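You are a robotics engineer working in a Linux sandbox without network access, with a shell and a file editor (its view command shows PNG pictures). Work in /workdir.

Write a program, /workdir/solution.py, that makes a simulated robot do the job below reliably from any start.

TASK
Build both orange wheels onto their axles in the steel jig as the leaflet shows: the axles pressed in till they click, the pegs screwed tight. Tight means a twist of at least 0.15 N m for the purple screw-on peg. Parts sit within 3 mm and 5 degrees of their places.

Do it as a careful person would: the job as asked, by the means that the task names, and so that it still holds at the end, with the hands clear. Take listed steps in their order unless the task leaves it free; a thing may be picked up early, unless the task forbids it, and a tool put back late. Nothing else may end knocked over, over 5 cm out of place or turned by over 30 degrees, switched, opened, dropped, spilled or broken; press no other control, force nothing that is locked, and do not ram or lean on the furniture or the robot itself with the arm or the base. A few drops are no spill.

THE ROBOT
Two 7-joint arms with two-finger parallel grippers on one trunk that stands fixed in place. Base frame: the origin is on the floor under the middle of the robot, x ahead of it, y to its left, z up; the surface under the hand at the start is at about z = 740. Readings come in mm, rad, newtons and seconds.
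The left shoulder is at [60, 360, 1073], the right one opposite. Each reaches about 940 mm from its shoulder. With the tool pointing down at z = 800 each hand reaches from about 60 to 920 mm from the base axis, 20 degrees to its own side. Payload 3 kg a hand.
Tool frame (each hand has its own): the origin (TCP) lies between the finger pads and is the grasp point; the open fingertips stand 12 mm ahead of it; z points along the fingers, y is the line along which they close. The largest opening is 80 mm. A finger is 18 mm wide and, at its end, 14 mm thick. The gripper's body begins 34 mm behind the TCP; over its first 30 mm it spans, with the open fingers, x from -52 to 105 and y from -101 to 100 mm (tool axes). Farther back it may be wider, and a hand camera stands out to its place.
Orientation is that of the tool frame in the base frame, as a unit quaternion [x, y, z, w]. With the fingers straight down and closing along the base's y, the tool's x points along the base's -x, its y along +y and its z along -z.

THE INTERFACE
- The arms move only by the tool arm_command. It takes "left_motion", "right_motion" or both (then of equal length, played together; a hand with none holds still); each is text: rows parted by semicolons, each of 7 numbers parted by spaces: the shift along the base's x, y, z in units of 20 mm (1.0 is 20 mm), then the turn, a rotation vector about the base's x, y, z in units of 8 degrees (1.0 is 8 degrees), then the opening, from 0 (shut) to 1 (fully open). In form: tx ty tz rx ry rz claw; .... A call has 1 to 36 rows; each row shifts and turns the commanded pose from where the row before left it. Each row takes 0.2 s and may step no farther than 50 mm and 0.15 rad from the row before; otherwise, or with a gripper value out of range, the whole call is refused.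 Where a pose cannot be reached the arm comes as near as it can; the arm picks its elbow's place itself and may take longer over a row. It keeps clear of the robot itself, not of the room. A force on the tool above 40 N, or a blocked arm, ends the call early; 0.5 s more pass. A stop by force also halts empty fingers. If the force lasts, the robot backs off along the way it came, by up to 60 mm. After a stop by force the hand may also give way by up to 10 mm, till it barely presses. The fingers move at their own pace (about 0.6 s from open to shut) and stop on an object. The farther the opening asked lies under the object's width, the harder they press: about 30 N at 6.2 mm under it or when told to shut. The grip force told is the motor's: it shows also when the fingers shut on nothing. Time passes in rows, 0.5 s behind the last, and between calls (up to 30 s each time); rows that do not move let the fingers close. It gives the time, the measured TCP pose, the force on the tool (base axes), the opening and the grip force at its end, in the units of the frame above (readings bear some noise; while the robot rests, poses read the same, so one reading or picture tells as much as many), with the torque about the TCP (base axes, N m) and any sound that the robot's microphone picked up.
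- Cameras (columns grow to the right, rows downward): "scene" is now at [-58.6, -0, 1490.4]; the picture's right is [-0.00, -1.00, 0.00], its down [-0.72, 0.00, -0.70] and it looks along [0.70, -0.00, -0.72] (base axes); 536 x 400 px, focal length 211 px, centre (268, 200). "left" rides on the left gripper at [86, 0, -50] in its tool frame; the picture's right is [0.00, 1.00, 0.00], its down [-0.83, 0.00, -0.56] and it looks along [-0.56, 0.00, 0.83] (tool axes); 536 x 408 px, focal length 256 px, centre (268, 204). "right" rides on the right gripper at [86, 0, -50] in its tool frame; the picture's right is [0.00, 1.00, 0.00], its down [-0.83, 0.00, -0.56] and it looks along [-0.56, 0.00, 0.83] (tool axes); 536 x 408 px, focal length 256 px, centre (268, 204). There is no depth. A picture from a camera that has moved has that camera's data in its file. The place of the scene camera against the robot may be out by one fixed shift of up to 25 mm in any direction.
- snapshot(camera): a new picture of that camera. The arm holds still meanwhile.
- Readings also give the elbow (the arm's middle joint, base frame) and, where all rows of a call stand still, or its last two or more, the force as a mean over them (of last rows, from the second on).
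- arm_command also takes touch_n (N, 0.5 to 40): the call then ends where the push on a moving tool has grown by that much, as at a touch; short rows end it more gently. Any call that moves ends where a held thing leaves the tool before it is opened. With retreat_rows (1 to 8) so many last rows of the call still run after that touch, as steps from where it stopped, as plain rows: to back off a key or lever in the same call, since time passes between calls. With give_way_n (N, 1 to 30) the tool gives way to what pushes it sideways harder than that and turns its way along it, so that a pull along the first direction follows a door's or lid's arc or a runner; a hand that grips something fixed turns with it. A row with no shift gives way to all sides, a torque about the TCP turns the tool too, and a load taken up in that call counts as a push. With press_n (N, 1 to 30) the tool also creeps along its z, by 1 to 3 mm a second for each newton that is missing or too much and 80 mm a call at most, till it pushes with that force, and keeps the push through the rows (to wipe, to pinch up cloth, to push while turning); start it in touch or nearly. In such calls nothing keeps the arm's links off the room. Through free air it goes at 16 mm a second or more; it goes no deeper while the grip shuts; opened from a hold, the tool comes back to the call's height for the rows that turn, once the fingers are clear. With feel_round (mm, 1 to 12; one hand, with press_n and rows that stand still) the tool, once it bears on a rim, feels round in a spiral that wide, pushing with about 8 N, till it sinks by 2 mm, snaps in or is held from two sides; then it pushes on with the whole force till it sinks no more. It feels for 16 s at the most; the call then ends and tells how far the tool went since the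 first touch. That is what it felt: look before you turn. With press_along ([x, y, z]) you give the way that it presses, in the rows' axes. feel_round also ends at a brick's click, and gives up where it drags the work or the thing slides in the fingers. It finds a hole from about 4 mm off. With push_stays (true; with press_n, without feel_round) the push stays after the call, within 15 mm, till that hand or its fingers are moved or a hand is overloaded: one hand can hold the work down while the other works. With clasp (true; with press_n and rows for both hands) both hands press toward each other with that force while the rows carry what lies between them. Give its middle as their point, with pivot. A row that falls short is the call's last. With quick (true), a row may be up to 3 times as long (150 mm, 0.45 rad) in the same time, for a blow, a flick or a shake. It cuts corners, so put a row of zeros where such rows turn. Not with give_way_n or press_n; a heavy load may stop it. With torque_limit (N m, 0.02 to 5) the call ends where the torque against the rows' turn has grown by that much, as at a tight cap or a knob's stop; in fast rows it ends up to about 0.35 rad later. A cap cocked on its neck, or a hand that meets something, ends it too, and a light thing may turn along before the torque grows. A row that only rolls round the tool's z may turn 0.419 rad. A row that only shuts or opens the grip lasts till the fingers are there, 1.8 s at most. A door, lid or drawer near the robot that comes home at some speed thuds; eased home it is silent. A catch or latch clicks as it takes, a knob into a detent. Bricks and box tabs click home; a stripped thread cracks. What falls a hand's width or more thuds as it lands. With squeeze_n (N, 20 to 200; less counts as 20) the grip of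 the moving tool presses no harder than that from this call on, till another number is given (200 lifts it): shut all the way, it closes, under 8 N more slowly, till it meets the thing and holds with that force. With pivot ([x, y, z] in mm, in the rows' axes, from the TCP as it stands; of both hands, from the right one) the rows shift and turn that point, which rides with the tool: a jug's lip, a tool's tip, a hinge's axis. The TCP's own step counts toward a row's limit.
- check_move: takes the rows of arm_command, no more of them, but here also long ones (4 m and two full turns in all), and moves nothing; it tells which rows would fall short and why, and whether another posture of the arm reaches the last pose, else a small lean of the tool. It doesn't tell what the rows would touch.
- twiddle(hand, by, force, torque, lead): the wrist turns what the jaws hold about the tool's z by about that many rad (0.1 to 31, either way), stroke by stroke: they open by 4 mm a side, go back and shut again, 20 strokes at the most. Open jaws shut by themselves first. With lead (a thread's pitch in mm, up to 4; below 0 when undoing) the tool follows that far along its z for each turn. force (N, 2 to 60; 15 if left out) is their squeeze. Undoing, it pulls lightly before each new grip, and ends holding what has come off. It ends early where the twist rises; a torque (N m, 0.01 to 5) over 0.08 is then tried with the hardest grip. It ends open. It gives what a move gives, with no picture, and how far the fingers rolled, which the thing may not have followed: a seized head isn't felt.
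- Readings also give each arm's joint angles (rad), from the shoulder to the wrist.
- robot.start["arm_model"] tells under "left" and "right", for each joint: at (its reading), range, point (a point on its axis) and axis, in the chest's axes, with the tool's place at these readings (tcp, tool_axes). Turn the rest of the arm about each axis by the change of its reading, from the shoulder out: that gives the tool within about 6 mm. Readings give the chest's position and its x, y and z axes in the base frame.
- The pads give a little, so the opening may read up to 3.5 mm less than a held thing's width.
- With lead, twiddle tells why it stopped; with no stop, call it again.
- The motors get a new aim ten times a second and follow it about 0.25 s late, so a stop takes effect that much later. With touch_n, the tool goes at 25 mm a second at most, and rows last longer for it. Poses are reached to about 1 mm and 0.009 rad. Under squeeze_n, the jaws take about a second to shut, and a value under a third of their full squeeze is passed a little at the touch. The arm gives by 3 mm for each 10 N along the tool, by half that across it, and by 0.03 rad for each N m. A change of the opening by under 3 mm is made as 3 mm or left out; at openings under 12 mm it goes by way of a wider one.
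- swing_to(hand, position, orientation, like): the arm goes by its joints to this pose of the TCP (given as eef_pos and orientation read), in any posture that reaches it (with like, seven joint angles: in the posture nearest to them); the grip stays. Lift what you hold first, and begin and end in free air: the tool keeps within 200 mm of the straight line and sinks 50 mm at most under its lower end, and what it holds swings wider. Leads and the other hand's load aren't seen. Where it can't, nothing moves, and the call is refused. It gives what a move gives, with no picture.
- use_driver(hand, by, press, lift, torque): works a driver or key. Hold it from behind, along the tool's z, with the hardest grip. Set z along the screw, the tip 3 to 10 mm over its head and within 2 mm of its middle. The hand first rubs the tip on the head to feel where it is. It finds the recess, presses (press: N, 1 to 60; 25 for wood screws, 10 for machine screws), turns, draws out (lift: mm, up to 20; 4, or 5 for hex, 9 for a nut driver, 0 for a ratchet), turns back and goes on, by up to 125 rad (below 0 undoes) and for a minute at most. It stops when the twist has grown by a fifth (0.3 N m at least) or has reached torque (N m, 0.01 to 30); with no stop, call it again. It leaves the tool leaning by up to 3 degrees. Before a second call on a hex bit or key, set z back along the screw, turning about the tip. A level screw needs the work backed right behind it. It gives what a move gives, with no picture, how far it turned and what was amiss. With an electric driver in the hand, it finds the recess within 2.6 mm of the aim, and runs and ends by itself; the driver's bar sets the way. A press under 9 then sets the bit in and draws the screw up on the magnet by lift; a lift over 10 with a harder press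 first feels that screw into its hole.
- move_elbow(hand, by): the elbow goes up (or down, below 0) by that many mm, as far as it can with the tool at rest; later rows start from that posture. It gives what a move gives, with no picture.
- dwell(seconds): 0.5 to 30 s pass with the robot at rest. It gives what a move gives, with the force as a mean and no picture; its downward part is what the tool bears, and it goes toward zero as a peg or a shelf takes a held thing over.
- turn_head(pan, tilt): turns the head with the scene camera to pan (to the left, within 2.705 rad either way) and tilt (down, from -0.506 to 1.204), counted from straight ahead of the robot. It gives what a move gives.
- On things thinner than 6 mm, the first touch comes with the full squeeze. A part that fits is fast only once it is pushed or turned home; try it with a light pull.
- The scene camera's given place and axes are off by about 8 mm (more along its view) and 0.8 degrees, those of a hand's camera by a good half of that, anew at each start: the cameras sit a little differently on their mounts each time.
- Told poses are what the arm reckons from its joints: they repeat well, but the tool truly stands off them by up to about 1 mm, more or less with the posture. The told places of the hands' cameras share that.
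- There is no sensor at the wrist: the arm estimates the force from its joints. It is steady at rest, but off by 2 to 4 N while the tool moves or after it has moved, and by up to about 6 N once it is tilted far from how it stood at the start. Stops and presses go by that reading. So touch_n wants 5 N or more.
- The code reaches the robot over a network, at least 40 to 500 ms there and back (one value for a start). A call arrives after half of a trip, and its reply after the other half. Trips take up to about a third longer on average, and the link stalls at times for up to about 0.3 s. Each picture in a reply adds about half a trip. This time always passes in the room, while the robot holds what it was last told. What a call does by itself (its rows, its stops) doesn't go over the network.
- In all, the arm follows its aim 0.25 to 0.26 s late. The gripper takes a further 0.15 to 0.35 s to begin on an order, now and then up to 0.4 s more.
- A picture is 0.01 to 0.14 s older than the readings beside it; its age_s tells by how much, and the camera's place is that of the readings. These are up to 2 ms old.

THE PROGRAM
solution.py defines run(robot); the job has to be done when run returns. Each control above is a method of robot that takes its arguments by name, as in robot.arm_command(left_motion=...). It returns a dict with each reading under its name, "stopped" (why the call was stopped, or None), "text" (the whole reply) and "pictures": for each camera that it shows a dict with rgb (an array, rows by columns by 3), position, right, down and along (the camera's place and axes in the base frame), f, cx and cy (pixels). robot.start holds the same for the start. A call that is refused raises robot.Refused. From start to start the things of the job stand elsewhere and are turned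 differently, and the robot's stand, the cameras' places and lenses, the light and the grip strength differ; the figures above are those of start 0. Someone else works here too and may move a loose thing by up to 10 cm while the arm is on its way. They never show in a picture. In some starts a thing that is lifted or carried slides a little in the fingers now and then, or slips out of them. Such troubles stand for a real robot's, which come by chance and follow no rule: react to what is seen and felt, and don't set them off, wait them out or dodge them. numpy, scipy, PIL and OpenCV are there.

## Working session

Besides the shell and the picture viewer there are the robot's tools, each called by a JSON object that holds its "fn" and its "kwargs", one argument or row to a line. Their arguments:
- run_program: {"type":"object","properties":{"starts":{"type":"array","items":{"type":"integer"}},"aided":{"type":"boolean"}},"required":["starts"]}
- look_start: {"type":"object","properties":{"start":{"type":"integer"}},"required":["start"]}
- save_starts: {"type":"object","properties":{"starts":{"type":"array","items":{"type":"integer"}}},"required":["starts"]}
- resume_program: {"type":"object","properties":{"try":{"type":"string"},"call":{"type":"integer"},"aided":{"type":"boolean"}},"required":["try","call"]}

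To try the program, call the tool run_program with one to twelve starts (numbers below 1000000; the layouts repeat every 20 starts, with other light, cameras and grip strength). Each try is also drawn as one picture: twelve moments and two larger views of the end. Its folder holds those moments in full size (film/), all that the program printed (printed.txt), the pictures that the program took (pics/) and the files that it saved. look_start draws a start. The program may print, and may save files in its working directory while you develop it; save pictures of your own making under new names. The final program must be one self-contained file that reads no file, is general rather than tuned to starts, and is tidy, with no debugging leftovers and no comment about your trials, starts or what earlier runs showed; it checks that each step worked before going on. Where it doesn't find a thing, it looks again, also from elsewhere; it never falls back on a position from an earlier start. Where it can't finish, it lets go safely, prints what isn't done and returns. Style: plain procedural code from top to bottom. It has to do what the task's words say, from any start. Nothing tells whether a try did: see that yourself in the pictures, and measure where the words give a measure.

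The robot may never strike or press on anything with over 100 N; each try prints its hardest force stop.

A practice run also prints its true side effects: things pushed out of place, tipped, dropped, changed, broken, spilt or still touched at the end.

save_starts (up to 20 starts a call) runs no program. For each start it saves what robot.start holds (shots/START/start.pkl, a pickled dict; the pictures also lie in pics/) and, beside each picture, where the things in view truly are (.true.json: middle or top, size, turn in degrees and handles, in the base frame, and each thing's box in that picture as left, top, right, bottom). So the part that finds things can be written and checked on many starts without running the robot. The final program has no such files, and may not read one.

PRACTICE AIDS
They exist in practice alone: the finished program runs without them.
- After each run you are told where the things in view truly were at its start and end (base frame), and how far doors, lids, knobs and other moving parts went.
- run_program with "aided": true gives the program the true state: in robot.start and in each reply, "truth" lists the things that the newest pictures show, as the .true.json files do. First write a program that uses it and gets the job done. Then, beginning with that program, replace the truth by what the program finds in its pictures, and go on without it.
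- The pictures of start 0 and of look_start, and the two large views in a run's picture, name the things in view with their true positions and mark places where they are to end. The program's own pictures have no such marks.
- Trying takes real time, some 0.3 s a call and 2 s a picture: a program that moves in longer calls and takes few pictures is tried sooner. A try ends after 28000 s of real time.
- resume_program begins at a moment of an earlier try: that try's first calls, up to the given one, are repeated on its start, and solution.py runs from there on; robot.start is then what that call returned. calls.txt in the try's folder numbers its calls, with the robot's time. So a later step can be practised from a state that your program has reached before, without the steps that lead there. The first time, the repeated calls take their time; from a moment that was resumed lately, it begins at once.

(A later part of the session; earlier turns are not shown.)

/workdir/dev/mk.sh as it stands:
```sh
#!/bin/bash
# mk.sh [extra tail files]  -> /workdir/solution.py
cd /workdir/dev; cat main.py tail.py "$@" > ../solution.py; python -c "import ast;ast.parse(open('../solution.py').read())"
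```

{"fn": "run_program", "kwargs": {
  "starts": [112,113,114,115,116,117,118,119,120,121,122,123]
}}

```text
start 112: the program ran to its end; ended at 815 s after 287 calls; force stops 0; side effects: none; picture: runs/017_start112/film.png
truly, at the start (base frame, mm): short gold spacer middle [746.0, 231.0, 764.0], turned -90.0 degrees; blue wheel bearing middle [671.0, 231.0, 763.0], turned -90.0 degrees; short gold spacer middle [746.0, -159.0, 764.0], turned -90.0 degrees; blue wheel bearing middle [671.0, 301.0, 763.0], turned -90.0 degrees; silver core tube middle [671.0, 371.0, 765.0], turned -90.0 degrees; orange scooter wheel middle [846.0, 316.0, 774.0], turned -90.0 degrees; long red spacer middle [746.0, 301.0, 767.0], turned -90.0 degrees; blue wheel bearing middle [671.0, -159.0, 763.0], turned -90.0 degrees; long red spacer middle [746.0, -229.0, 767.0], turned -90.0 degrees; blue wheel bearing middle [671.0, -229.0, 763.0], turned -90.0 degrees; silver core tube middle [671.0, -299.0, 765.0], turned -90.0 degrees; orange scooter wheel middle [846.0, -244.0, 774.0], turned -90.0 degrees; silver short axle middle [851.0, -124.0, 782.0], turned -90.0 degrees; purple screw-on peg middle [574.0, 364.0, 757.0], turned 89.0 degrees; black long axle middle [851.0, 196.0, 788.0], turned -90.0 degrees; purple screw-on peg middle [734.0, -332.0, 775.0], turned -97.0 degrees
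truly, at the end (base frame, mm): orange scooter wheel middle [716.0, 106.0, 804.0], turned -90.0 degrees; long red spacer middle [716.0, -34.0, 829.0], turned -90.0 degrees; blue wheel bearing middle [716.0, -34.0, 818.0], turned -91.0 degrees; orange scooter wheel middle [716.0, -34.0, 810.0], turned -90.0 degrees; purple screw-on peg middle [716.0, 106.0, 848.0], turned -2.0 degrees; black long axle middle [716.0, -34.0, 811.0], turned -90.0 degrees; purple screw-on peg middle [716.0, -34.0, 860.0], turned -132.0 degrees; teal t-shirt middle [876.0, -488.0, 775.0], its own corners (two of the hem, then the upper outer ends) [[881.0, -407.0, 742.0], [899.0, -483.0, 741.0], [778.0, -504.0, 741.0], [949.0, -427.0, 743.0]], the middle of its top edge [824.0, -580.0, 742.0], 17% lying open; steel wheel jig middle [716.0, 36.0, 767.0], turned -90.0 degrees; wheel board middle [766.0, 36.0, 754.0], turned -90.0 degrees
Both wheels are built, the axles have clicked in and the pegs are tight.

start 113: the program ran to its end; ended at 460 s after 271 calls; force stops 0; side effects: front peg is still touched; picture: runs/017_start113/film.png
truly, at the start (base frame, mm): short gold spacer middle [646.0, 231.0, 764.0], turned -90.0 degrees; blue wheel bearing middle [571.0, 231.0, 763.0], turned -90.0 degrees; short gold spacer middle [646.0, -159.0, 764.0], turned -90.0 degrees; blue wheel bearing middle [571.0, 301.0, 763.0], turned -90.0 degrees; silver core tube middle [571.0, 371.0, 765.0], turned -90.0 degrees; orange scooter wheel middle [746.0, 316.0, 774.0], turned -90.0 degrees; long red spacer middle [646.0, 301.0, 767.0], turned -90.0 degrees; blue wheel bearing middle [571.0, -159.0, 763.0], turned -90.0 degrees; long red spacer middle [646.0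, -229.0, 767.0], turned -90.0 degrees; blue wheel bearing middle [571.0, -229.0, 763.0], turned -90.0 degrees; silver core tube middle [571.0, -299.0, 765.0], turned -90.0 degrees; orange scooter wheel middle [746.0, -244.0, 774.0], turned -90.0 degrees; silver short axle middle [751.0, -124.0, 782.0], turned -90.0 degrees; purple screw-on peg middle [469.0, 406.0, 757.0], turned -95.0 degrees; black long axle middle [751.0, 196.0, 788.0], turned -90.0 degrees; purple screw-on peg middle [646.0, -299.0, 775.0], turned -90.0 degrees
truly, at the end (base frame, mm): orange scooter wheel middle [616.0, 107.0, 804.0], turned -90.0 degrees; orange scooter wheel middle [616.0, -33.0, 810.0], turned -90.0 degrees; purple screw-on peg middle [430.0, 345.0, 913.0], turned 144.0 degrees; purple screw-on peg middle [646.0, -299.0, 775.0], turned -90.0 degrees; teal t-shirt middle [776.0, -488.0, 775.0], its own corners (two of the hem, then the upper outer ends) [[781.0, -407.0, 742.0], [799.0, -483.0, 741.0], [678.0, -504.0, 741.0], [849.0, -427.0, 743.0]], the middle of its top edge [724.0, -580.0, 742.0], 17% lying open; steel wheel jig middle [616.0, 36.0, 767.0], turned -90.0 degrees; wheel board middle [666.0, 36.0, 754.0], turned -90.0 degrees
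The peg for the silver axle: the arm does not get there.
The peg for the silver axle: the arm does not get there.
The peg for the silver axle: the arm does not get there.
The peg for the silver axle: the arm does not get there.
The peg for the silver axle: the arm does not get there.
The peg for the silver axle: the arm does not get there.
The peg for the silver axle: the arm does not get there.
The peg for the silver axle: the arm does not get there.
The peg for the silver axle: the arm does not get there.
The peg for the silver axle: the arm does not get there.
The peg for the silver axle: the arm does not get there.
The peg for the silver axle: the arm does not get there.
The peg for the silver axle: the arm does not get there.
The peg for the silver axle: the arm does not get there.
The peg for the silver axle: the arm does not get there.
Stopped: the peg does not get onto the silver axle.
Not done on the silver axle: peg.
Not done on the black axle: peg.

start 114: the program ran to its end; ended at 802 s after 271 calls; force stops 0; side effects: none; picture: runs/017_start114/film.png
truly, at the start (base frame, mm): short gold spacer middle [696.0, 131.0, 764.0], turned -90.0 degrees; blue wheel bearing middle [621.0, 131.0, 763.0], turned -90.0 degrees; short gold spacer middle [696.0, -259.0, 764.0], turned -90.0 degrees; blue wheel bearing middle [621.0, 201.0, 763.0], turned -90.0 degrees; silver core tube middle [621.0, 271.0, 765.0], turned -90.0 degrees; orange scooter wheel middle [796.0, 216.0, 774.0], turned -90.0 degrees; long red spacer middle [696.0, 201.0, 767.0], turned -90.0 degrees; blue wheel bearing middle [621.0, -259.0, 763.0], turned -90.0 degrees; long red spacer middle [696.0, -329.0, 767.0], turned -90.0 degrees; blue wheel bearing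 middle [621.0, -329.0, 763.0], turned -90.0 degrees; silver core tube middle [621.0, -399.0, 765.0], turned -90.0 degrees; orange scooter wheel middle [796.0, -344.0, 774.0], turned -90.0 degrees; silver short axle middle [801.0, -224.0, 782.0], turned -90.0 degrees; purple screw-on peg middle [675.0, 292.0, 775.0], turned 142.0 degrees; black long axle middle [801.0, 96.0, 788.0], turned -90.0 degrees; purple screw-on peg middle [698.0, -375.0, 775.0], turned 66.0 degrees
truly, at the end (base frame, mm): orange scooter wheel middle [666.0, 6.0, 804.0], turned -90.0 degrees; long red spacer middle [666.0, -134.0, 829.0], turned -91.0 degrees; blue wheel bearing middle [666.0, -134.0, 818.0], turned -90.0 degrees; orange scooter wheel middle [666.0, -133.0, 810.0], turned -90.0 degrees; purple screw-on peg middle [666.0, 6.0, 848.0], turned 103.0 degrees; black long axle middle [666.0, -134.0, 811.0], turned -93.0 degrees; purple screw-on peg middle [666.0, -134.0, 860.0], turned 34.0 degrees; teal t-shirt middle [826.0, -588.0, 775.0], its own corners (two of the hem, then the upper outer ends) [[831.0, -507.0, 742.0], [849.0, -583.0, 741.0], [728.0, -604.0, 741.0], [899.0, -527.0, 743.0]], the middle of its top edge [774.0, -680.0, 742.0], 17% lying open; steel wheel jig middle [666.0, -64.0, 767.0], turned -90.0 degrees; wheel board middle [716.0, -64.0, 754.0], turned -90.0 degrees
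Both wheels are built, the axles have clicked in and the pegs are tight.

start 115: the program ran to its end; ended at 904 s after 298 calls; force stops 0; side effects: none; picture: runs/017_start115/film.png
truly, at the start (base frame, mm): short gold spacer middle [596.0, 281.0, 764.0], turned -90.0 degrees; blue wheel bearing middle [521.0, 281.0, 763.0], turned -90.0 degrees; short gold spacer middle [596.0, -109.0, 764.0], turned -90.0 degrees; blue wheel bearing middle [521.0, 351.0, 763.0], turned -90.0 degrees; silver core tube middle [521.0, 421.0, 765.0], turned -90.0 degrees; orange scooter wheel middle [696.0, 366.0, 774.0], turned -90.0 degrees; long red spacer middle [596.0, 351.0, 767.0], turned -90.0 degrees; blue wheel bearing middle [521.0, -109.0, 763.0], turned -90.0 degrees; long red spacer middle [596.0, -179.0, 767.0], turned -90.0 degrees; blue wheel bearing middle [521.0, -179.0, 763.0], turned -90.0 degrees; silver core tube middle [521.0, -249.0, 765.0], turned -90.0 degrees; orange scooter wheel middle [696.0, -194.0, 774.0], turned -90.0 degrees; silver short axle middle [701.0, -74.0, 782.0], turned -90.0 degrees; purple screw-on peg middle [658.0, 203.0, 775.0], turned -143.0 degrees; black long axle middle [701.0, 246.0, 788.0], turned -90.0 degrees; purple screw-on peg middle [424.0, -7.0, 757.0], turned 92.0 degrees
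truly, at the end (base frame, mm): orange scooter wheel middle [566.0, 156.0, 804.0], turned -90.0 degrees; long red spacer middle [566.0, 16.0, 829.0], turned -92.0 degrees; blue wheel bearing middle [566.0, 16.0, 818.0], turned -108.0 degrees; orange scooter wheel middle [566.0, 16.0, 810.0], turned -91.0 degrees; purple screw-on peg middle [566.0, 156.0, 848.0], turned -178.0 degrees; purple screw-on peg middle [566.0, 16.0, 860.0], turned 129.0 degrees; teal t-shirt middle [726.0, -438.0, 775.0], its own corners (two of the hem, then the upper outer ends) [[731.0, -357.0, 742.0], [749.0, -433.0, 741.0], [628.0, -454.0, 741.0], [799.0, -377.0, 743.0]], the middle of its top edge [674.0, -530.0, 742.0], 17% lying open; steel wheel jig middle [566.0, 86.0, 767.0], turned -90.0 degrees; wheel board middle [616.0, 86.0, 754.0], turned -90.0 degrees
The wheel for the black axle: it slipped out of the fingers.
Both wheels are built, the axles have clicked in and the pegs are tight.

start 116: the program ran to its end; ended at 797 s after 277 calls; force stops 0; side effects: none; picture: runs/017_start116/film.png
truly, at the start (base frame, mm): short gold spacer middle [596.0, 231.0, 764.0], turned -90.0 degrees; blue wheel bearing middle [521.0, 231.0, 763.0], turned -90.0 degrees; short gold spacer middle [596.0, -159.0, 764.0], turned -90.0 degrees; blue wheel bearing middle [521.0, 301.0, 763.0], turned -90.0 degrees; silver core tube middle [521.0, 371.0, 765.0], turned -90.0 degrees; orange scooter wheel middle [696.0, 316.0, 774.0], turned -90.0 degrees; long red spacer middle [596.0, 301.0, 767.0], turned -90.0 degrees; blue wheel bearing middle [521.0, -159.0, 763.0], turned -90.0 degrees; long red spacer middle [596.0, -229.0, 767.0], turned -90.0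 degrees; blue wheel bearing middle [521.0, -229.0, 763.0], turned -90.0 degrees; silver core tube middle [521.0, -299.0, 765.0], turned -90.0 degrees; orange scooter wheel middle [696.0, -244.0, 774.0], turned -90.0 degrees; silver short axle middle [701.0, -124.0, 782.0], turned -90.0 degrees; purple screw-on peg middle [468.0, 306.0, 775.0], turned -144.0 degrees; black long axle middle [701.0, 196.0, 788.0], turned -90.0 degrees; purple screw-on peg middle [575.0, -308.0, 775.0], turned 99.0 degrees
truly, at the end (base frame, mm): orange scooter wheel middle [566.0, 107.0, 804.0], turned -91.0 degrees; long red spacer middle [566.0, -34.0, 829.0], turned -88.0 degrees; blue wheel bearing middle [566.0, -34.0, 818.0], turned -95.0 degrees; orange scooter wheel middle [566.0, -34.0, 810.0], turned -90.0 degrees; purple screw-on peg middle [566.0, 106.0, 848.0], turned -178.0 degrees; black long axle middle [566.0, -34.0, 811.0], turned -89.0 degrees; purple screw-on peg middle [566.0, -34.0, 860.0], turned 65.0 degrees; teal t-shirt middle [726.0, -488.0, 775.0], its own corners (two of the hem, then the upper outer ends) [[731.0, -407.0, 742.0], [749.0, -483.0, 741.0], [628.0, -504.0, 741.0], [799.0, -427.0, 743.0]], the middle of its top edge [674.0, -580.0, 742.0], 17% lying open; steel wheel jig middle [566.0, 36.0, 767.0], turned -90.0 degrees; wheel board middle [616.0, 36.0, 754.0], turned -90.0 degrees
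Both wheels are built, the axles have clicked in and the pegs are tight.

start 117: the program ran to its end; ended at 912 s after 331 calls; force stops 0; side effects: none; picture: runs/017_start117/film.png
truly, at the start (base frame, mm): short gold spacer middle [696.0, 131.0, 764.0], turned -90.0 degrees; blue wheel bearing middle [621.0, 131.0, 763.0], turned -90.0 degrees; short gold spacer middle [696.0, -259.0, 764.0], turned -90.0 degrees; blue wheel bearing middle [621.0, 201.0, 763.0], turned -90.0 degrees; silver core tube middle [621.0, 271.0, 765.0], turned -90.0 degrees; orange scooter wheel middle [796.0, 216.0, 774.0], turned -90.0 degrees; long red spacer middle [696.0, 201.0, 767.0], turned -90.0 degrees; blue wheel bearing middle [621.0, -259.0, 763.0], turned -90.0 degrees; long red spacer middle [696.0, -329.0, 767.0], turned -90.0 degrees; blue wheel bearing middle [621.0, -329.0, 763.0], turned -90.0 degrees; silver core tube middle [621.0, -399.0, 765.0], turned -90.0 degrees; orange scooter wheel middle [796.0, -344.0, 774.0], turned -90.0 degrees; silver short axle middle [801.0, -224.0, 782.0], turned -90.0 degrees; purple screw-on peg middle [615.0, 363.0, 757.0], turned 5.0 degrees; black long axle middle [801.0, 96.0, 788.0], turned -90.0 degrees; purple screw-on peg middle [719.0, -443.0, 775.0], turned -94.0 degrees
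truly, at the end (base frame, mm): orange scooter wheel middle [666.0, 6.0, 804.0], turned -90.0 degrees; long red spacer middle [666.0, -134.0, 829.0], turned -90.0 degrees; blue wheel bearing middle [666.0, -134.0, 818.0], turned -91.0 degrees; orange scooter wheel middle [666.0, -133.0, 810.0], turned -89.0 degrees; purple screw-on peg middle [666.0, 6.0, 848.0], turned -85.0 degrees; black long axle middle [666.0, -134.0, 811.0], turned -95.0 degrees; purple screw-on peg middle [666.0, -134.0, 860.0], turned -130.0 degrees; teal t-shirt middle [826.0, -588.0, 775.0], its own corners (two of the hem, then the upper outer ends) [[831.0, -507.0, 742.0], [849.0, -583.0, 741.0], [728.0, -604.0, 741.0], [899.0, -527.0, 743.0]], the middle of its top edge [774.0, -680.0, 742.0], 17% lying open; steel wheel jig middle [666.0, -64.0, 767.0], turned -90.0 degrees; wheel board middle [716.0, -64.0, 754.0], turned -90.0 degrees
The core tube for the black axle: it slipped out of the fingers.
The wheel for the black axle: it slipped out of the fingers.
Both wheels are built, the axles have clicked in and the pegs are tight.

start 118: the program ran to its end; ended at 1186 s after 424 calls; force stops 1, the hardest at 40 N; side effects: none; picture: runs/017_start118/film.png
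truly, at the start (base frame, mm): short gold spacer middle [596.0, 131.0, 764.0], turned -90.0 degrees; blue wheel bearing middle [521.0, 131.0, 763.0], turned -90.0 degrees; short gold spacer middle [596.0, -259.0, 764.0], turned -90.0 degrees; blue wheel bearing middle [521.0, 201.0, 763.0], turned -90.0 degrees; silver core tube middle [521.0, 271.0, 765.0], turned -90.0 degrees; orange scooter wheel middle [696.0, 216.0, 774.0], turned -90.0 degrees; long red spacer middle [596.0, 201.0, 767.0], turned -90.0 degrees; blue wheel bearing middle [521.0, -259.0, 763.0], turned -90.0 degrees; long red spacer middle [596.0, -329.0, 767.0], turned -90.0 degrees; blue wheel bearing middle [521.0, -329.0, 763.0], turned -90.0 degrees; silver core tube middle [521.0, -399.0, 765.0], turned -90.0 degrees; orange scooter wheel middle [696.0, -344.0, 774.0], turned -90.0 degrees; silver short axle middle [701.0, -224.0, 782.0], turned -90.0 degrees; purple screw-on peg middle [644.0, 58.0, 775.0], turned -95.0 degrees; black long axle middle [701.0, 96.0, 788.0], turned -90.0 degrees; purple screw-on peg middle [576.0, -387.0, 775.0], turned 103.0 degrees
truly, at the end (base frame, mm): orange scooter wheel middle [566.0, 5.0, 804.0], turned -89.0 degrees; long red spacer middle [566.0, -134.0, 829.0], turned -89.0 degrees; blue wheel bearing middle [566.0, -134.0, 818.0], turned -89.0 degrees; orange scooter wheel middle [566.0, -134.0, 810.0], turned -90.0 degrees; purple screw-on peg middle [566.0, 5.0, 848.0], turned -134.0 degrees; black long axle middle [566.0, -134.0, 811.0], turned -92.0 degrees; purple screw-on peg middle [566.0, -134.0, 860.0], turned 64.0 degrees; teal t-shirt middle [726.0, -588.0, 775.0], its own corners (two of the hem, then the upper outer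 ends) [[731.0, -507.0, 742.0], [749.0, -583.0, 741.0], [628.0, -604.0, 741.0], [799.0, -527.0, 743.0]], the middle of its top edge [674.0, -680.0, 742.0], 17% lying open; steel wheel jig middle [566.0, -64.0, 767.0], turned -90.0 degrees; wheel board middle [616.0, -64.0, 754.0], turned -90.0 degrees
The silver axle for the silver axle: it slipped out of the fingers.
The silver axle for the silver axle: it is not where it was.
The silver axle for the silver axle: something is in the way of the hand.
The silver axle for the silver axle: it is not where it was.
The silver axle for the silver axle: the fingers did not close on it.
The silver axle for the silver axle: it lay where the fingers had no room.
Both wheels are built, the axles have clicked in and the pegs are tight.

start 119: the program ran to its end; ended at 890 s after 303 calls; force stops 1, the hardest at 40 N; side effects: none; picture: runs/017_start119/film.png
truly, at the start (base frame, mm): short gold spacer middle [596.0, 131.0, 764.0], turned -90.0 degrees; blue wheel bearing middle [521.0, 131.0, 763.0], turned -90.0 degrees; short gold spacer middle [596.0, -259.0, 764.0], turned -90.0 degrees; blue wheel bearing middle [521.0, 201.0, 763.0], turned -90.0 degrees; silver core tube middle [521.0, 271.0, 765.0], turned -90.0 degrees; orange scooter wheel middle [696.0, 216.0, 774.0], turned -90.0 degrees; long red spacer middle [596.0, 201.0, 767.0], turned -90.0 degrees; blue wheel bearing middle [521.0, -259.0, 763.0], turned -90.0 degrees; long red spacer middle [596.0, -329.0, 767.0], turned -90.0 degrees; blue wheel bearing middle [521.0, -329.0, 763.0], turned -90.0 degrees; silver core tube middle [521.0, -399.0, 765.0], turned -90.0 degrees; orange scooter wheel middle [696.0, -344.0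, 774.0], turned -90.0 degrees; silver short axle middle [701.0, -224.0, 782.0], turned -90.0 degrees; purple screw-on peg middle [628.0, 355.0, 757.0], turned 177.0 degrees; black long axle middle [701.0, 96.0, 788.0], turned -90.0 degrees; purple screw-on peg middle [581.0, -441.0, 775.0], turned 93.0 degrees
truly, at the end (base frame, mm): orange scooter wheel middle [566.0, 6.0, 804.0], turned -91.0 degrees; long red spacer middle [566.0, -134.0, 829.0], turned -90.0 degrees; blue wheel bearing middle [566.0, -134.0, 819.0], turned -87.0 degrees; orange scooter wheel middle [566.0, -134.0, 810.0], turned -89.0 degrees; purple screw-on peg middle [566.0, 6.0, 848.0], turned 127.0 degrees; black long axle middle [566.0, -134.0, 811.0], turned -91.0 degrees; purple screw-on peg middle [566.0, -134.0, 860.0], turned 76.0 degrees; teal t-shirt middle [726.0, -588.0, 775.0], its own corners (two of the hem, then the upper outer ends) [[731.0, -507.0, 742.0], [749.0, -583.0, 741.0], [628.0, -604.0, 741.0], [799.0, -527.0, 743.0]], the middle of its top edge [674.0, -680.0, 742.0], 17% lying open; steel wheel jig middle [566.0, -64.0, 767.0], turned -90.0 degrees; wheel board middle [616.0, -64.0, 754.0], turned -90.0 degrees
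Both wheels are built, the axles have clicked in and the pegs are tight.

start 120: the program ran to its end; ended at 877 s after 341 calls; force stops 0; side effects: none; picture: runs/017_start120/film.png
truly, at the start (base frame, mm): short gold spacer middle [596.0, 231.0, 764.0], turned -90.0 degrees; blue wheel bearing middle [521.0, 231.0, 763.0], turned -90.0 degrees; short gold spacer middle [596.0, -159.0, 764.0], turned -90.0 degrees; blue wheel bearing middle [521.0, 301.0, 763.0], turned -90.0 degrees; silver core tube middle [521.0, 371.0, 765.0], turned -90.0 degrees; orange scooter wheel middle [696.0, 316.0, 774.0], turned -90.0 degrees; long red spacer middle [596.0, 301.0, 767.0], turned -90.0 degrees; blue wheel bearing middle [521.0, -159.0, 763.0], turned -90.0 degrees; long red spacer middle [596.0, -229.0, 767.0], turned -90.0 degrees; blue wheel bearing middle [521.0, -229.0, 763.0], turned -90.0 degrees; silver core tube middle [521.0, -299.0, 765.0], turned -90.0 degrees; orange scooter wheel middle [696.0, -244.0, 774.0], turned -90.0 degrees; silver short axle middle [701.0, -124.0, 782.0], turned -90.0 degrees; purple screw-on peg middle [683.0, 411.0, 775.0], turned 31.0 degrees; black long axle middle [701.0, 196.0, 788.0], turned -90.0 degrees; purple screw-on peg middle [579.0, -314.0, 775.0], turned 171.0 degrees
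truly, at the end (base frame, mm): orange scooter wheel middle [566.0, 105.0, 804.0], turned -91.0 degrees; long red spacer middle [566.0, -34.0, 829.0], turned -87.0 degrees; blue wheel bearing middle [566.0, -34.0, 818.0], turned -97.0 degrees; orange scooter wheel middle [566.0, -34.0, 810.0], turned -90.0 degrees; purple screw-on peg middle [566.0, 106.0, 848.0], turned -19.0 degrees; black long axle middle [566.0, -34.0, 811.0], turned -89.0 degrees; purple screw-on peg middle [566.0, -34.0, 860.0], turned 138.0 degrees; teal t-shirt middle [726.0, -488.0, 775.0], its own corners (two of the hem, then the upper outer ends) [[731.0, -407.0, 742.0], [749.0, -483.0, 741.0], [628.0, -504.0, 741.0], [799.0, -427.0, 743.0]], the middle of its top edge [674.0, -580.0, 742.0], 17% lying open; steel wheel jig middle [566.0, 36.0, 767.0], turned -90.0 degrees; wheel board middle [616.0, 36.0, 754.0], turned -90.0 degrees
The core tube for the silver axle: it slipped out of the fingers.
The core tube for the silver axle: something is in the way of the fingers.
The core tube for the silver axle: something is in the way of the fingers.
The core tube for the silver axle: it lay where the fingers had no room.
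The gold spacer for the silver axle: it slipped out of the fingers.
Both wheels are built, the axles have clicked in and the pegs are tight.

start 121: the program ran to its end; ended at 788 s after 267 calls; force stops 0; side effects: none; picture: runs/017_start121/film.png
truly, at the start (base frame, mm): short gold spacer middle [646.0, 231.0, 764.0], turned -90.0 degrees; blue wheel bearing middle [571.0, 231.0, 763.0], turned -90.0 degrees; short gold spacer middle [646.0, -159.0, 764.0], turned -90.0 degrees; blue wheel bearing middle [571.0, 301.0, 763.0], turned -90.0 degrees; silver core tube middle [571.0, 371.0, 765.0], turned -90.0 degrees; orange scooter wheel middle [746.0, 316.0, 774.0], turned -90.0 degrees; long red spacer middle [646.0, 301.0, 767.0], turned -90.0 degrees; blue wheel bearing middle [571.0, -159.0, 763.0], turned -90.0 degrees; long red spacer middle [646.0, -229.0, 767.0], turned -90.0 degrees; blue wheel bearing middle [571.0, -229.0, 763.0], turned -90.0 degrees; silver core tube middle [571.0, -299.0, 765.0], turned -90.0 degrees; orange scooter wheel middle [746.0, -244.0, 774.0], turned -90.0 degrees; silver short axle middle [751.0, -124.0, 782.0], turned -90.0 degrees; purple screw-on peg middle [588.0, 409.0, 775.0], turned -175.0 degrees; black long axle middle [751.0, 196.0, 788.0], turned -90.0 degrees; purple screw-on peg middle [634.0, -342.0, 775.0], turned 150.0 degrees
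truly, at the end (base frame, mm): orange scooter wheel middle [616.0, 107.0, 804.0], turned -90.0 degrees; long red spacer middle [616.0, -34.0, 829.0], turned -91.0 degrees; blue wheel bearing middle [616.0, -34.0, 818.0], turned -95.0 degrees; orange scooter wheel middle [616.0, -34.0, 810.0], turned -90.0 degrees; purple screw-on peg middle [616.0, 106.0, 848.0], turned 140.0 degrees; black long axle middle [616.0, -34.0, 811.0], turned -89.0 degrees; purple screw-on peg middle [616.0, -34.0, 860.0], turned 127.0 degrees; teal t-shirt middle [776.0, -488.0, 775.0], its own corners (two of the hem, then the upper outer ends) [[781.0, -407.0, 742.0], [799.0, -483.0, 741.0], [678.0, -504.0, 741.0], [849.0, -427.0, 743.0]], the middle of its top edge [724.0, -580.0, 742.0], 17% lying open; steel wheel jig middle [616.0, 36.0, 767.0], turned -90.0 degrees; wheel board middle [666.0, 36.0, 754.0], turned -90.0 degrees
Both wheels are built, the axles have clicked in and the pegs are tight.

start 122: the program ran to its end; ended at 765 s after 265 calls; force stops 0; side effects: none; picture: runs/017_start122/film.png
truly, at the start (base frame, mm): short gold spacer middle [646.0, 231.0, 764.0], turned -90.0 degrees; blue wheel bearing middle [571.0, 231.0, 763.0], turned -90.0 degrees; short gold spacer middle [646.0, -159.0, 764.0], turned -90.0 degrees; blue wheel bearing middle [571.0, 301.0, 763.0], turned -90.0 degrees; silver core tube middle [571.0, 371.0, 765.0], turned -90.0 degrees; orange scooter wheel middle [746.0, 316.0, 774.0], turned -90.0 degrees; long red spacer middle [646.0, 301.0, 767.0], turned -90.0 degrees; blue wheel bearing middle [571.0, -159.0, 763.0], turned -90.0 degrees; long red spacer middle [646.0, -229.0, 767.0], turned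 -90.0 degrees; blue wheel bearing middle [571.0, -229.0, 763.0], turned -90.0 degrees; silver core tube middle [571.0, -299.0, 765.0], turned -90.0 degrees; orange scooter wheel middle [746.0, -244.0, 774.0], turned -90.0 degrees; silver short axle middle [751.0, -124.0, 782.0], turned -90.0 degrees; purple screw-on peg middle [525.0, 340.0, 775.0], turned -80.0 degrees; black long axle middle [751.0, 196.0, 788.0], turned -90.0 degrees; purple screw-on peg middle [646.0, -299.0, 775.0], turned -90.0 degrees
truly, at the end (base frame, mm): orange scooter wheel middle [616.0, 106.0, 804.0], turned -90.0 degrees; long red spacer middle [616.0, -34.0, 829.0], turned -91.0 degrees; blue wheel bearing middle [616.0, -34.0, 818.0], turned -90.0 degrees; orange scooter wheel middle [616.0, -34.0, 810.0], turned -90.0 degrees; purple screw-on peg middle [616.0, 106.0, 848.0], turned -118.0 degrees; black long axle middle [616.0, -34.0, 811.0], turned -90.0 degrees; purple screw-on peg middle [616.0, -34.0, 860.0], turned -124.0 degrees; teal t-shirt middle [776.0, -488.0, 775.0], its own corners (two of the hem, then the upper outer ends) [[781.0, -407.0, 742.0], [799.0, -483.0, 741.0], [678.0, -504.0, 741.0], [849.0, -427.0, 743.0]], the middle of its top edge [724.0, -580.0, 742.0], 17% lying open; steel wheel jig middle [616.0, 36.0, 767.0], turned -90.0 degrees; wheel board middle [666.0, 36.0, 754.0], turned -90.0 degrees
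Both wheels are built, the axles have clicked in and the pegs are tight.

start 123: the program ran to its end; ended at 768 s after 267 calls; force stops 0; side effects: none; picture: runs/017_start123/film.png
truly, at the start (base frame, mm): short gold spacer middle [646.0, 231.0, 764.0], turned -90.0 degrees; blue wheel bearing middle [571.0, 231.0, 763.0], turned -90.0 degrees; short gold spacer middle [646.0, -159.0, 764.0], turned -90.0 degrees; blue wheel bearing middle [571.0, 301.0, 763.0], turned -90.0 degrees; silver core tube middle [571.0, 371.0, 765.0], turned -90.0 degrees; orange scooter wheel middle [746.0, 316.0, 774.0], turned -90.0 degrees; long red spacer middle [646.0, 301.0, 767.0], turned -90.0 degrees; blue wheel bearing middle [571.0, -159.0, 763.0], turned -90.0 degrees; long red spacer middle [646.0, -229.0, 767.0], turned -90.0 degrees; blue wheel bearing middle [571.0, -229.0, 763.0], turned -90.0 degrees; silver core tube middle [571.0, -299.0, 765.0], turned -90.0 degrees; orange scooter wheel middle [746.0, -244.0, 774.0], turned -90.0 degrees; silver short axle middle [751.0, -124.0, 782.0], turned -90.0 degrees; purple screw-on peg middle [707.0, 135.0, 775.0], turned 33.0 degrees; black long axle middle [751.0, 196.0, 788.0], turned -90.0 degrees; purple screw-on peg middle [646.0, -299.0, 775.0], turned -90.0 degrees
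truly, at the end (base frame, mm): orange scooter wheel middle [616.0, 106.0, 804.0], turned -93.0 degrees; long red spacer middle [616.0, -34.0, 829.0], turned -90.0 degrees; blue wheel bearing middle [616.0, -34.0, 818.0], turned -94.0 degrees; orange scooter wheel middle [616.0, -34.0, 810.0], turned -90.0 degrees; purple screw-on peg middle [616.0, 106.0, 848.0], turned -5.0 degrees; black long axle middle [616.0, -34.0, 811.0], turned -90.0 degrees; purple screw-on peg middle [616.0, -34.0, 860.0], turned -128.0 degrees; teal t-shirt middle [776.0, -488.0, 775.0], its own corners (two of the hem, then the upper outer ends) [[781.0, -407.0, 742.0], [799.0, -483.0, 741.0], [678.0, -504.0, 741.0], [849.0, -427.0, 743.0]], the middle of its top edge [724.0, -580.0, 742.0], 17% lying open; steel wheel jig middle [616.0, 36.0, 767.0], turned -90.0 degrees; wheel board middle [666.0, 36.0, 754.0], turned -90.0 degrees
Both wheels are built, the axles have clicked in and the pegs are tight.
```

```bash
cd /workdir/runs; ls 017_start113; sed -n '208,240p' 017_start113/calls.txt | cut -c1-330; grep -n "limit" 017_start11[89]/calls.txt | cut -c1-300
```

```text
calls.txt
film
film.png
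pics
printed.txt
solution.py
208 362.6 s arm_command
209 364.5 s arm_command
210 365.8 s arm_command
211 369.8 s arm_command
212 370.0 s snapshot
213 371.2 s arm_command
214 373.2 s arm_command
215 374.3 s arm_command
216 376.2 s arm_command
217 376.3 s snapshot
218 378.6 s arm_command
219 381.0 s arm_command
220 382.9 s arm_command
221 383.0 s snapshot
222 387.0 s arm_command
223 389.6 s arm_command
224 389.8 s snapshot
225 393.0 s arm_command
226 395.6 s arm_command
227 395.8 s snapshot
228 399.8 s arm_command
229 402.4 s arm_command
230 402.6 s snapshot
231 405.8 s arm_command
232 408.4 s arm_command
233 408.6 s snapshot
234 410.6 s arm_command
235 410.8 s snapshot
236 413.2 s arm_command
237 414.9 s arm_command
238 418.1 s arm_command
239 419.4 s arm_command
240 420.9 s arm_command
```

View /workdir/runs/017_start113/film.png

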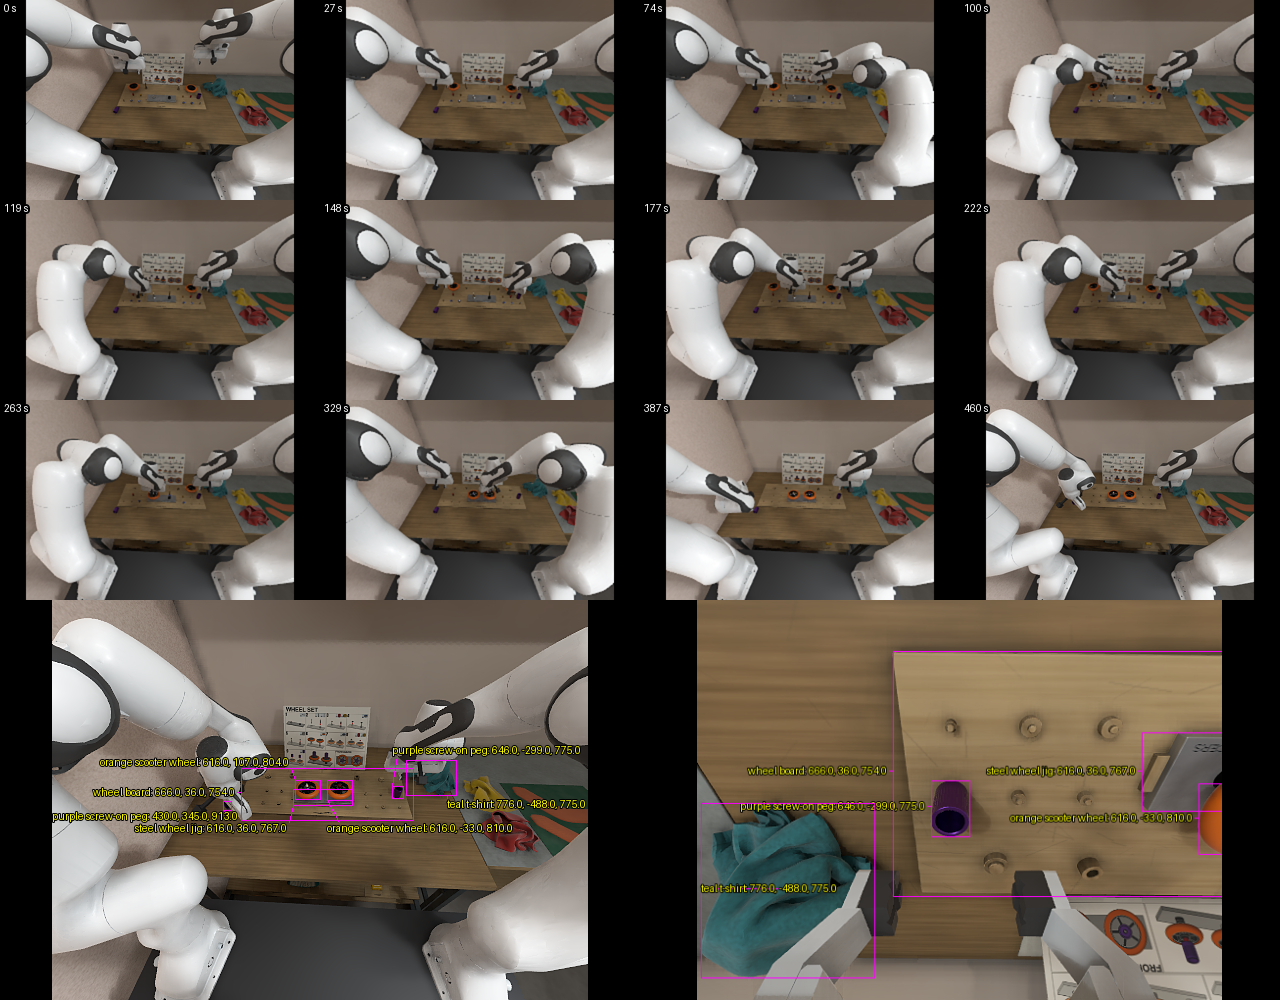

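```bash
cd /workdir/dev; ./mk.sh; sed -n '240,271p' ../runs/017_start113/calls.txt | tr '\n' ';'
```

```text
240 420.9 s arm_command;241 421.9 s arm_command;242 423.4 s arm_command;243 424.5 s arm_command;244 426.0 s arm_command;245 427.0 s arm_command;246 428.5 s arm_command;247 429.5 s arm_command;248 431.0 s arm_command;249 432.1 s arm_command;250 433.5 s arm_command;251 434.6 s arm_command;252 436.0 s arm_command;253 437.1 s arm_command;254 438.6 s arm_command;255 439.7 s arm_command;256 441.1 s arm_command;257 442.2 s arm_command;258 443.6 s arm_command;259 444.7 s arm_command;260 446.1 s arm_command;261 447.2 s arm_command;262 448.6 s arm_command;263 449.8 s arm_command;264 451.3 s arm_command;265 452.3 s arm_command;266 453.8 s arm_command;267 454.8 s arm_command;268 456.3 s arm_command;269 457.3 s arm_command;270 458.6 s arm_command;271 459.8 s arm_command;
```

{"fn": "run_program", "kwargs": {
  "starts": [113,118,119,120],
  "aided": true
}}

```text
start 113: the program ran to its end; ended at 464 s after 271 calls; force stops 0; side effects: front peg is still touched; picture: runs/018_start113/film.png
truly, at the start (base frame, mm): short gold spacer middle [646.0, 231.0, 764.0], turned -90.0 degrees; blue wheel bearing middle [571.0, 231.0, 763.0], turned -90.0 degrees; short gold spacer middle [646.0, -159.0, 764.0], turned -90.0 degrees; blue wheel bearing middle [571.0, 301.0, 763.0], turned -90.0 degrees; silver core tube middle [571.0, 371.0, 765.0], turned -90.0 degrees; orange scooter wheel middle [746.0, 316.0, 774.0], turned -90.0 degrees; long red spacer middle [646.0, 301.0, 767.0], turned -90.0 degrees; blue wheel bearing middle [571.0, -159.0, 763.0], turned -90.0 degrees; long red spacer middle [646.0, -229.0, 767.0], turned -90.0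 degrees; blue wheel bearing middle [571.0, -229.0, 763.0], turned -90.0 degrees; silver core tube middle [571.0, -299.0, 765.0], turned -90.0 degrees; orange scooter wheel middle [746.0, -244.0, 774.0], turned -90.0 degrees; silver short axle middle [751.0, -124.0, 782.0], turned -90.0 degrees; purple screw-on peg middle [469.0, 406.0, 757.0], turned -95.0 degrees; black long axle middle [751.0, 196.0, 788.0], turned -90.0 degrees; purple screw-on peg middle [646.0, -299.0, 775.0], turned -90.0 degrees
truly, at the end (base frame, mm): orange scooter wheel middle [616.0, 107.0, 804.0], turned -86.0 degrees; orange scooter wheel middle [616.0, -34.0, 810.0], turned -90.0 degrees; purple screw-on peg middle [430.0, 343.0, 917.0], turned 144.0 degrees; purple screw-on peg middle [646.0, -299.0, 775.0], turned -90.0 degrees; teal t-shirt middle [776.0, -488.0, 775.0], its own corners (two of the hem, then the upper outer ends) [[781.0, -407.0, 742.0], [799.0, -483.0, 741.0], [678.0, -504.0, 741.0], [849.0, -427.0, 743.0]], the middle of its top edge [724.0, -580.0, 742.0], 17% lying open; steel wheel jig middle [616.0, 36.0, 767.0], turned -90.0 degrees; wheel board middle [666.0, 36.0, 754.0], turned -90.0 degrees
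The peg for the silver axle: the arm does not get there.
The peg for the silver axle: the arm does not get there.
The peg for the silver axle: the arm does not get there.
The peg for the silver axle: the arm does not get there.
The peg for the silver axle: the arm does not get there.
The peg for the silver axle: the arm does not get there.
The peg for the silver axle: the arm does not get there.
The peg for the silver axle: the arm does not get there.
The peg for the silver axle: the arm does not get there.
The peg for the silver axle: the arm does not get there.
The peg for the silver axle: the arm does not get there.
The peg for the silver axle: the arm does not get there.
The peg for the silver axle: the arm does not get there.
The peg for the silver axle: the arm does not get there.
The peg for the silver axle: the arm does not get there.
Stopped: the peg does not get onto the silver axle.
Not done on the silver axle: peg.
Not done on the black axle: peg.

start 118: the program ran to its end; ended at 842 s after 309 calls; force stops 0; side effects: none; picture: runs/018_start118/film.png
truly, at the start (base frame, mm): short gold spacer middle [596.0, 131.0, 764.0], turned -90.0 degrees; blue wheel bearing middle [521.0, 131.0, 763.0], turned -90.0 degrees; short gold spacer middle [596.0, -259.0, 764.0], turned -90.0 degrees; blue wheel bearing middle [521.0, 201.0, 763.0], turned -90.0 degrees; silver core tube middle [521.0, 271.0, 765.0], turned -90.0 degrees; orange scooter wheel middle [696.0, 216.0, 774.0], turned -90.0 degrees; long red spacer middle [596.0, 201.0, 767.0], turned -90.0 degrees; blue wheel bearing middle [521.0, -259.0, 763.0], turned -90.0 degrees; long red spacer middle [596.0, -329.0, 767.0], turned -90.0 degrees; blue wheel bearing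 middle [521.0, -329.0, 763.0], turned -90.0 degrees; silver core tube middle [521.0, -399.0, 765.0], turned -90.0 degrees; orange scooter wheel middle [696.0, -344.0, 774.0], turned -90.0 degrees; silver short axle middle [701.0, -224.0, 782.0], turned -90.0 degrees; purple screw-on peg middle [644.0, 58.0, 775.0], turned -95.0 degrees; black long axle middle [701.0, 96.0, 788.0], turned -90.0 degrees; purple screw-on peg middle [576.0, -387.0, 775.0], turned 103.0 degrees
truly, at the end (base frame, mm): orange scooter wheel middle [566.0, 6.0, 804.0], turned -94.0 degrees; long red spacer middle [566.0, -134.0, 829.0], turned -89.0 degrees; blue wheel bearing middle [566.0, -134.0, 818.0], turned -84.0 degrees; orange scooter wheel middle [566.0, -134.0, 810.0], turned -90.0 degrees; purple screw-on peg middle [566.0, 6.0, 848.0], turned -134.0 degrees; black long axle middle [566.0, -134.0, 811.0], turned -91.0 degrees; purple screw-on peg middle [566.0, -134.0, 860.0], turned 64.0 degrees; teal t-shirt middle [726.0, -588.0, 775.0], its own corners (two of the hem, then the upper outer ends) [[731.0, -507.0, 742.0], [749.0, -583.0, 741.0], [628.0, -604.0, 741.0], [799.0, -527.0, 743.0]], the middle of its top edge [674.0, -680.0, 742.0], 17% lying open; steel wheel jig middle [566.0, -64.0, 767.0], turned -90.0 degrees; wheel board middle [616.0, -64.0, 754.0], turned -90.0 degrees
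The wheel for the silver axle: it slipped out of the fingers.
The bearing for the black axle: it slipped out of the fingers.
The bearing for the black axle: it lay where the fingers had no room.
Both wheels are built, the axles have clicked in and the pegs are tight.

start 119: the program ran to its end; ended at 880 s after 301 calls; force stops 0; side effects: none; picture: runs/018_start119/film.png
truly, at the start (base frame, mm): short gold spacer middle [596.0, 131.0, 764.0], turned -90.0 degrees; blue wheel bearing middle [521.0, 131.0, 763.0], turned -90.0 degrees; short gold spacer middle [596.0, -259.0, 764.0], turned -90.0 degrees; blue wheel bearing middle [521.0, 201.0, 763.0], turned -90.0 degrees; silver core tube middle [521.0, 271.0, 765.0], turned -90.0 degrees; orange scooter wheel middle [696.0, 216.0, 774.0], turned -90.0 degrees; long red spacer middle [596.0, 201.0, 767.0], turned -90.0 degrees; blue wheel bearing middle [521.0, -259.0, 763.0], turned -90.0 degrees; long red spacer middle [596.0, -329.0, 767.0], turned -90.0 degrees; blue wheel bearing middle [521.0, -329.0, 763.0], turned -90.0 degrees; silver core tube middle [521.0, -399.0, 765.0], turned -90.0 degrees; orange scooter wheel middle [696.0, -344.0, 774.0], turned -90.0 degrees; silver short axle middle [701.0, -224.0, 782.0], turned -90.0 degrees; purple screw-on peg middle [628.0, 355.0, 757.0], turned 177.0 degrees; black long axle middle [701.0, 96.0, 788.0], turned -90.0 degrees; purple screw-on peg middle [581.0, -441.0, 775.0], turned 93.0 degrees
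truly, at the end (base frame, mm): orange scooter wheel middle [565.0, 7.0, 804.0], turned -90.0 degrees; long red spacer middle [566.0, -134.0, 829.0], turned -90.0 degrees; blue wheel bearing middle [566.0, -133.0, 819.0], turned -90.0 degrees; orange scooter wheel middle [566.0, -133.0, 810.0], turned -90.0 degrees; purple screw-on peg middle [565.0, 6.0, 848.0], turned 118.0 degrees; black long axle middle [566.0, -134.0, 811.0], turned -91.0 degrees; purple screw-on peg middle [566.0, -134.0, 860.0], turned 77.0 degrees; teal t-shirt middle [726.0, -588.0, 775.0], its own corners (two of the hem, then the upper outer ends) [[731.0, -507.0, 742.0], [749.0, -583.0, 741.0], [628.0, -604.0, 741.0], [799.0, -527.0, 743.0]], the middle of its top edge [674.0, -680.0, 742.0], 17% lying open; steel wheel jig middle [565.0, -64.0, 767.0], turned -90.0 degrees; wheel board middle [616.0, -64.0, 754.0], turned -90.0 degrees
Both wheels are built, the axles have clicked in and the pegs are tight.

start 120: the program ran to its end; ended at 763 s after 279 calls; force stops 0; side effects: none; picture: runs/018_start120/film.png
truly, at the start (base frame, mm): short gold spacer middle [596.0, 231.0, 764.0], turned -90.0 degrees; blue wheel bearing middle [521.0, 231.0, 763.0], turned -90.0 degrees; short gold spacer middle [596.0, -159.0, 764.0], turned -90.0 degrees; blue wheel bearing middle [521.0, 301.0, 763.0], turned -90.0 degrees; silver core tube middle [521.0, 371.0, 765.0], turned -90.0 degrees; orange scooter wheel middle [696.0, 316.0, 774.0], turned -90.0 degrees; long red spacer middle [596.0, 301.0, 767.0], turned -90.0 degrees; blue wheel bearing middle [521.0, -159.0, 763.0], turned -90.0 degrees; long red spacer middle [596.0, -229.0, 767.0], turned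 -90.0 degrees; blue wheel bearing middle [521.0, -229.0, 763.0], turned -90.0 degrees; silver core tube middle [521.0, -299.0, 765.0], turned -90.0 degrees; orange scooter wheel middle [696.0, -244.0, 774.0], turned -90.0 degrees; silver short axle middle [701.0, -124.0, 782.0], turned -90.0 degrees; purple screw-on peg middle [683.0, 411.0, 775.0], turned 31.0 degrees; black long axle middle [701.0, 196.0, 788.0], turned -90.0 degrees; purple screw-on peg middle [579.0, -314.0, 775.0], turned 171.0 degrees
truly, at the end (base frame, mm): orange scooter wheel middle [566.0, 106.0, 804.0], turned -90.0 degrees; long red spacer middle [566.0, -34.0, 829.0], turned -90.0 degrees; blue wheel bearing middle [566.0, -34.0, 818.0], turned -92.0 degrees; orange scooter wheel middle [566.0, -34.0, 810.0], turned -90.0 degrees; purple screw-on peg middle [566.0, 106.0, 848.0], turned -16.0 degrees; black long axle middle [566.0, -34.0, 811.0], turned -90.0 degrees; purple screw-on peg middle [566.0, -34.0, 860.0], turned 136.0 degrees; teal t-shirt middle [726.0, -488.0, 775.0], its own corners (two of the hem, then the upper outer ends) [[731.0, -407.0, 742.0], [749.0, -483.0, 741.0], [628.0, -504.0, 741.0], [799.0, -427.0, 743.0]], the middle of its top edge [674.0, -580.0, 742.0], 17% lying open; steel wheel jig middle [566.0, 36.0, 767.0], turned -90.0 degrees; wheel board middle [616.0, 36.0, 754.0], turned -90.0 degrees
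Both wheels are built, the axles have clicked in and the pegs are tight.
```

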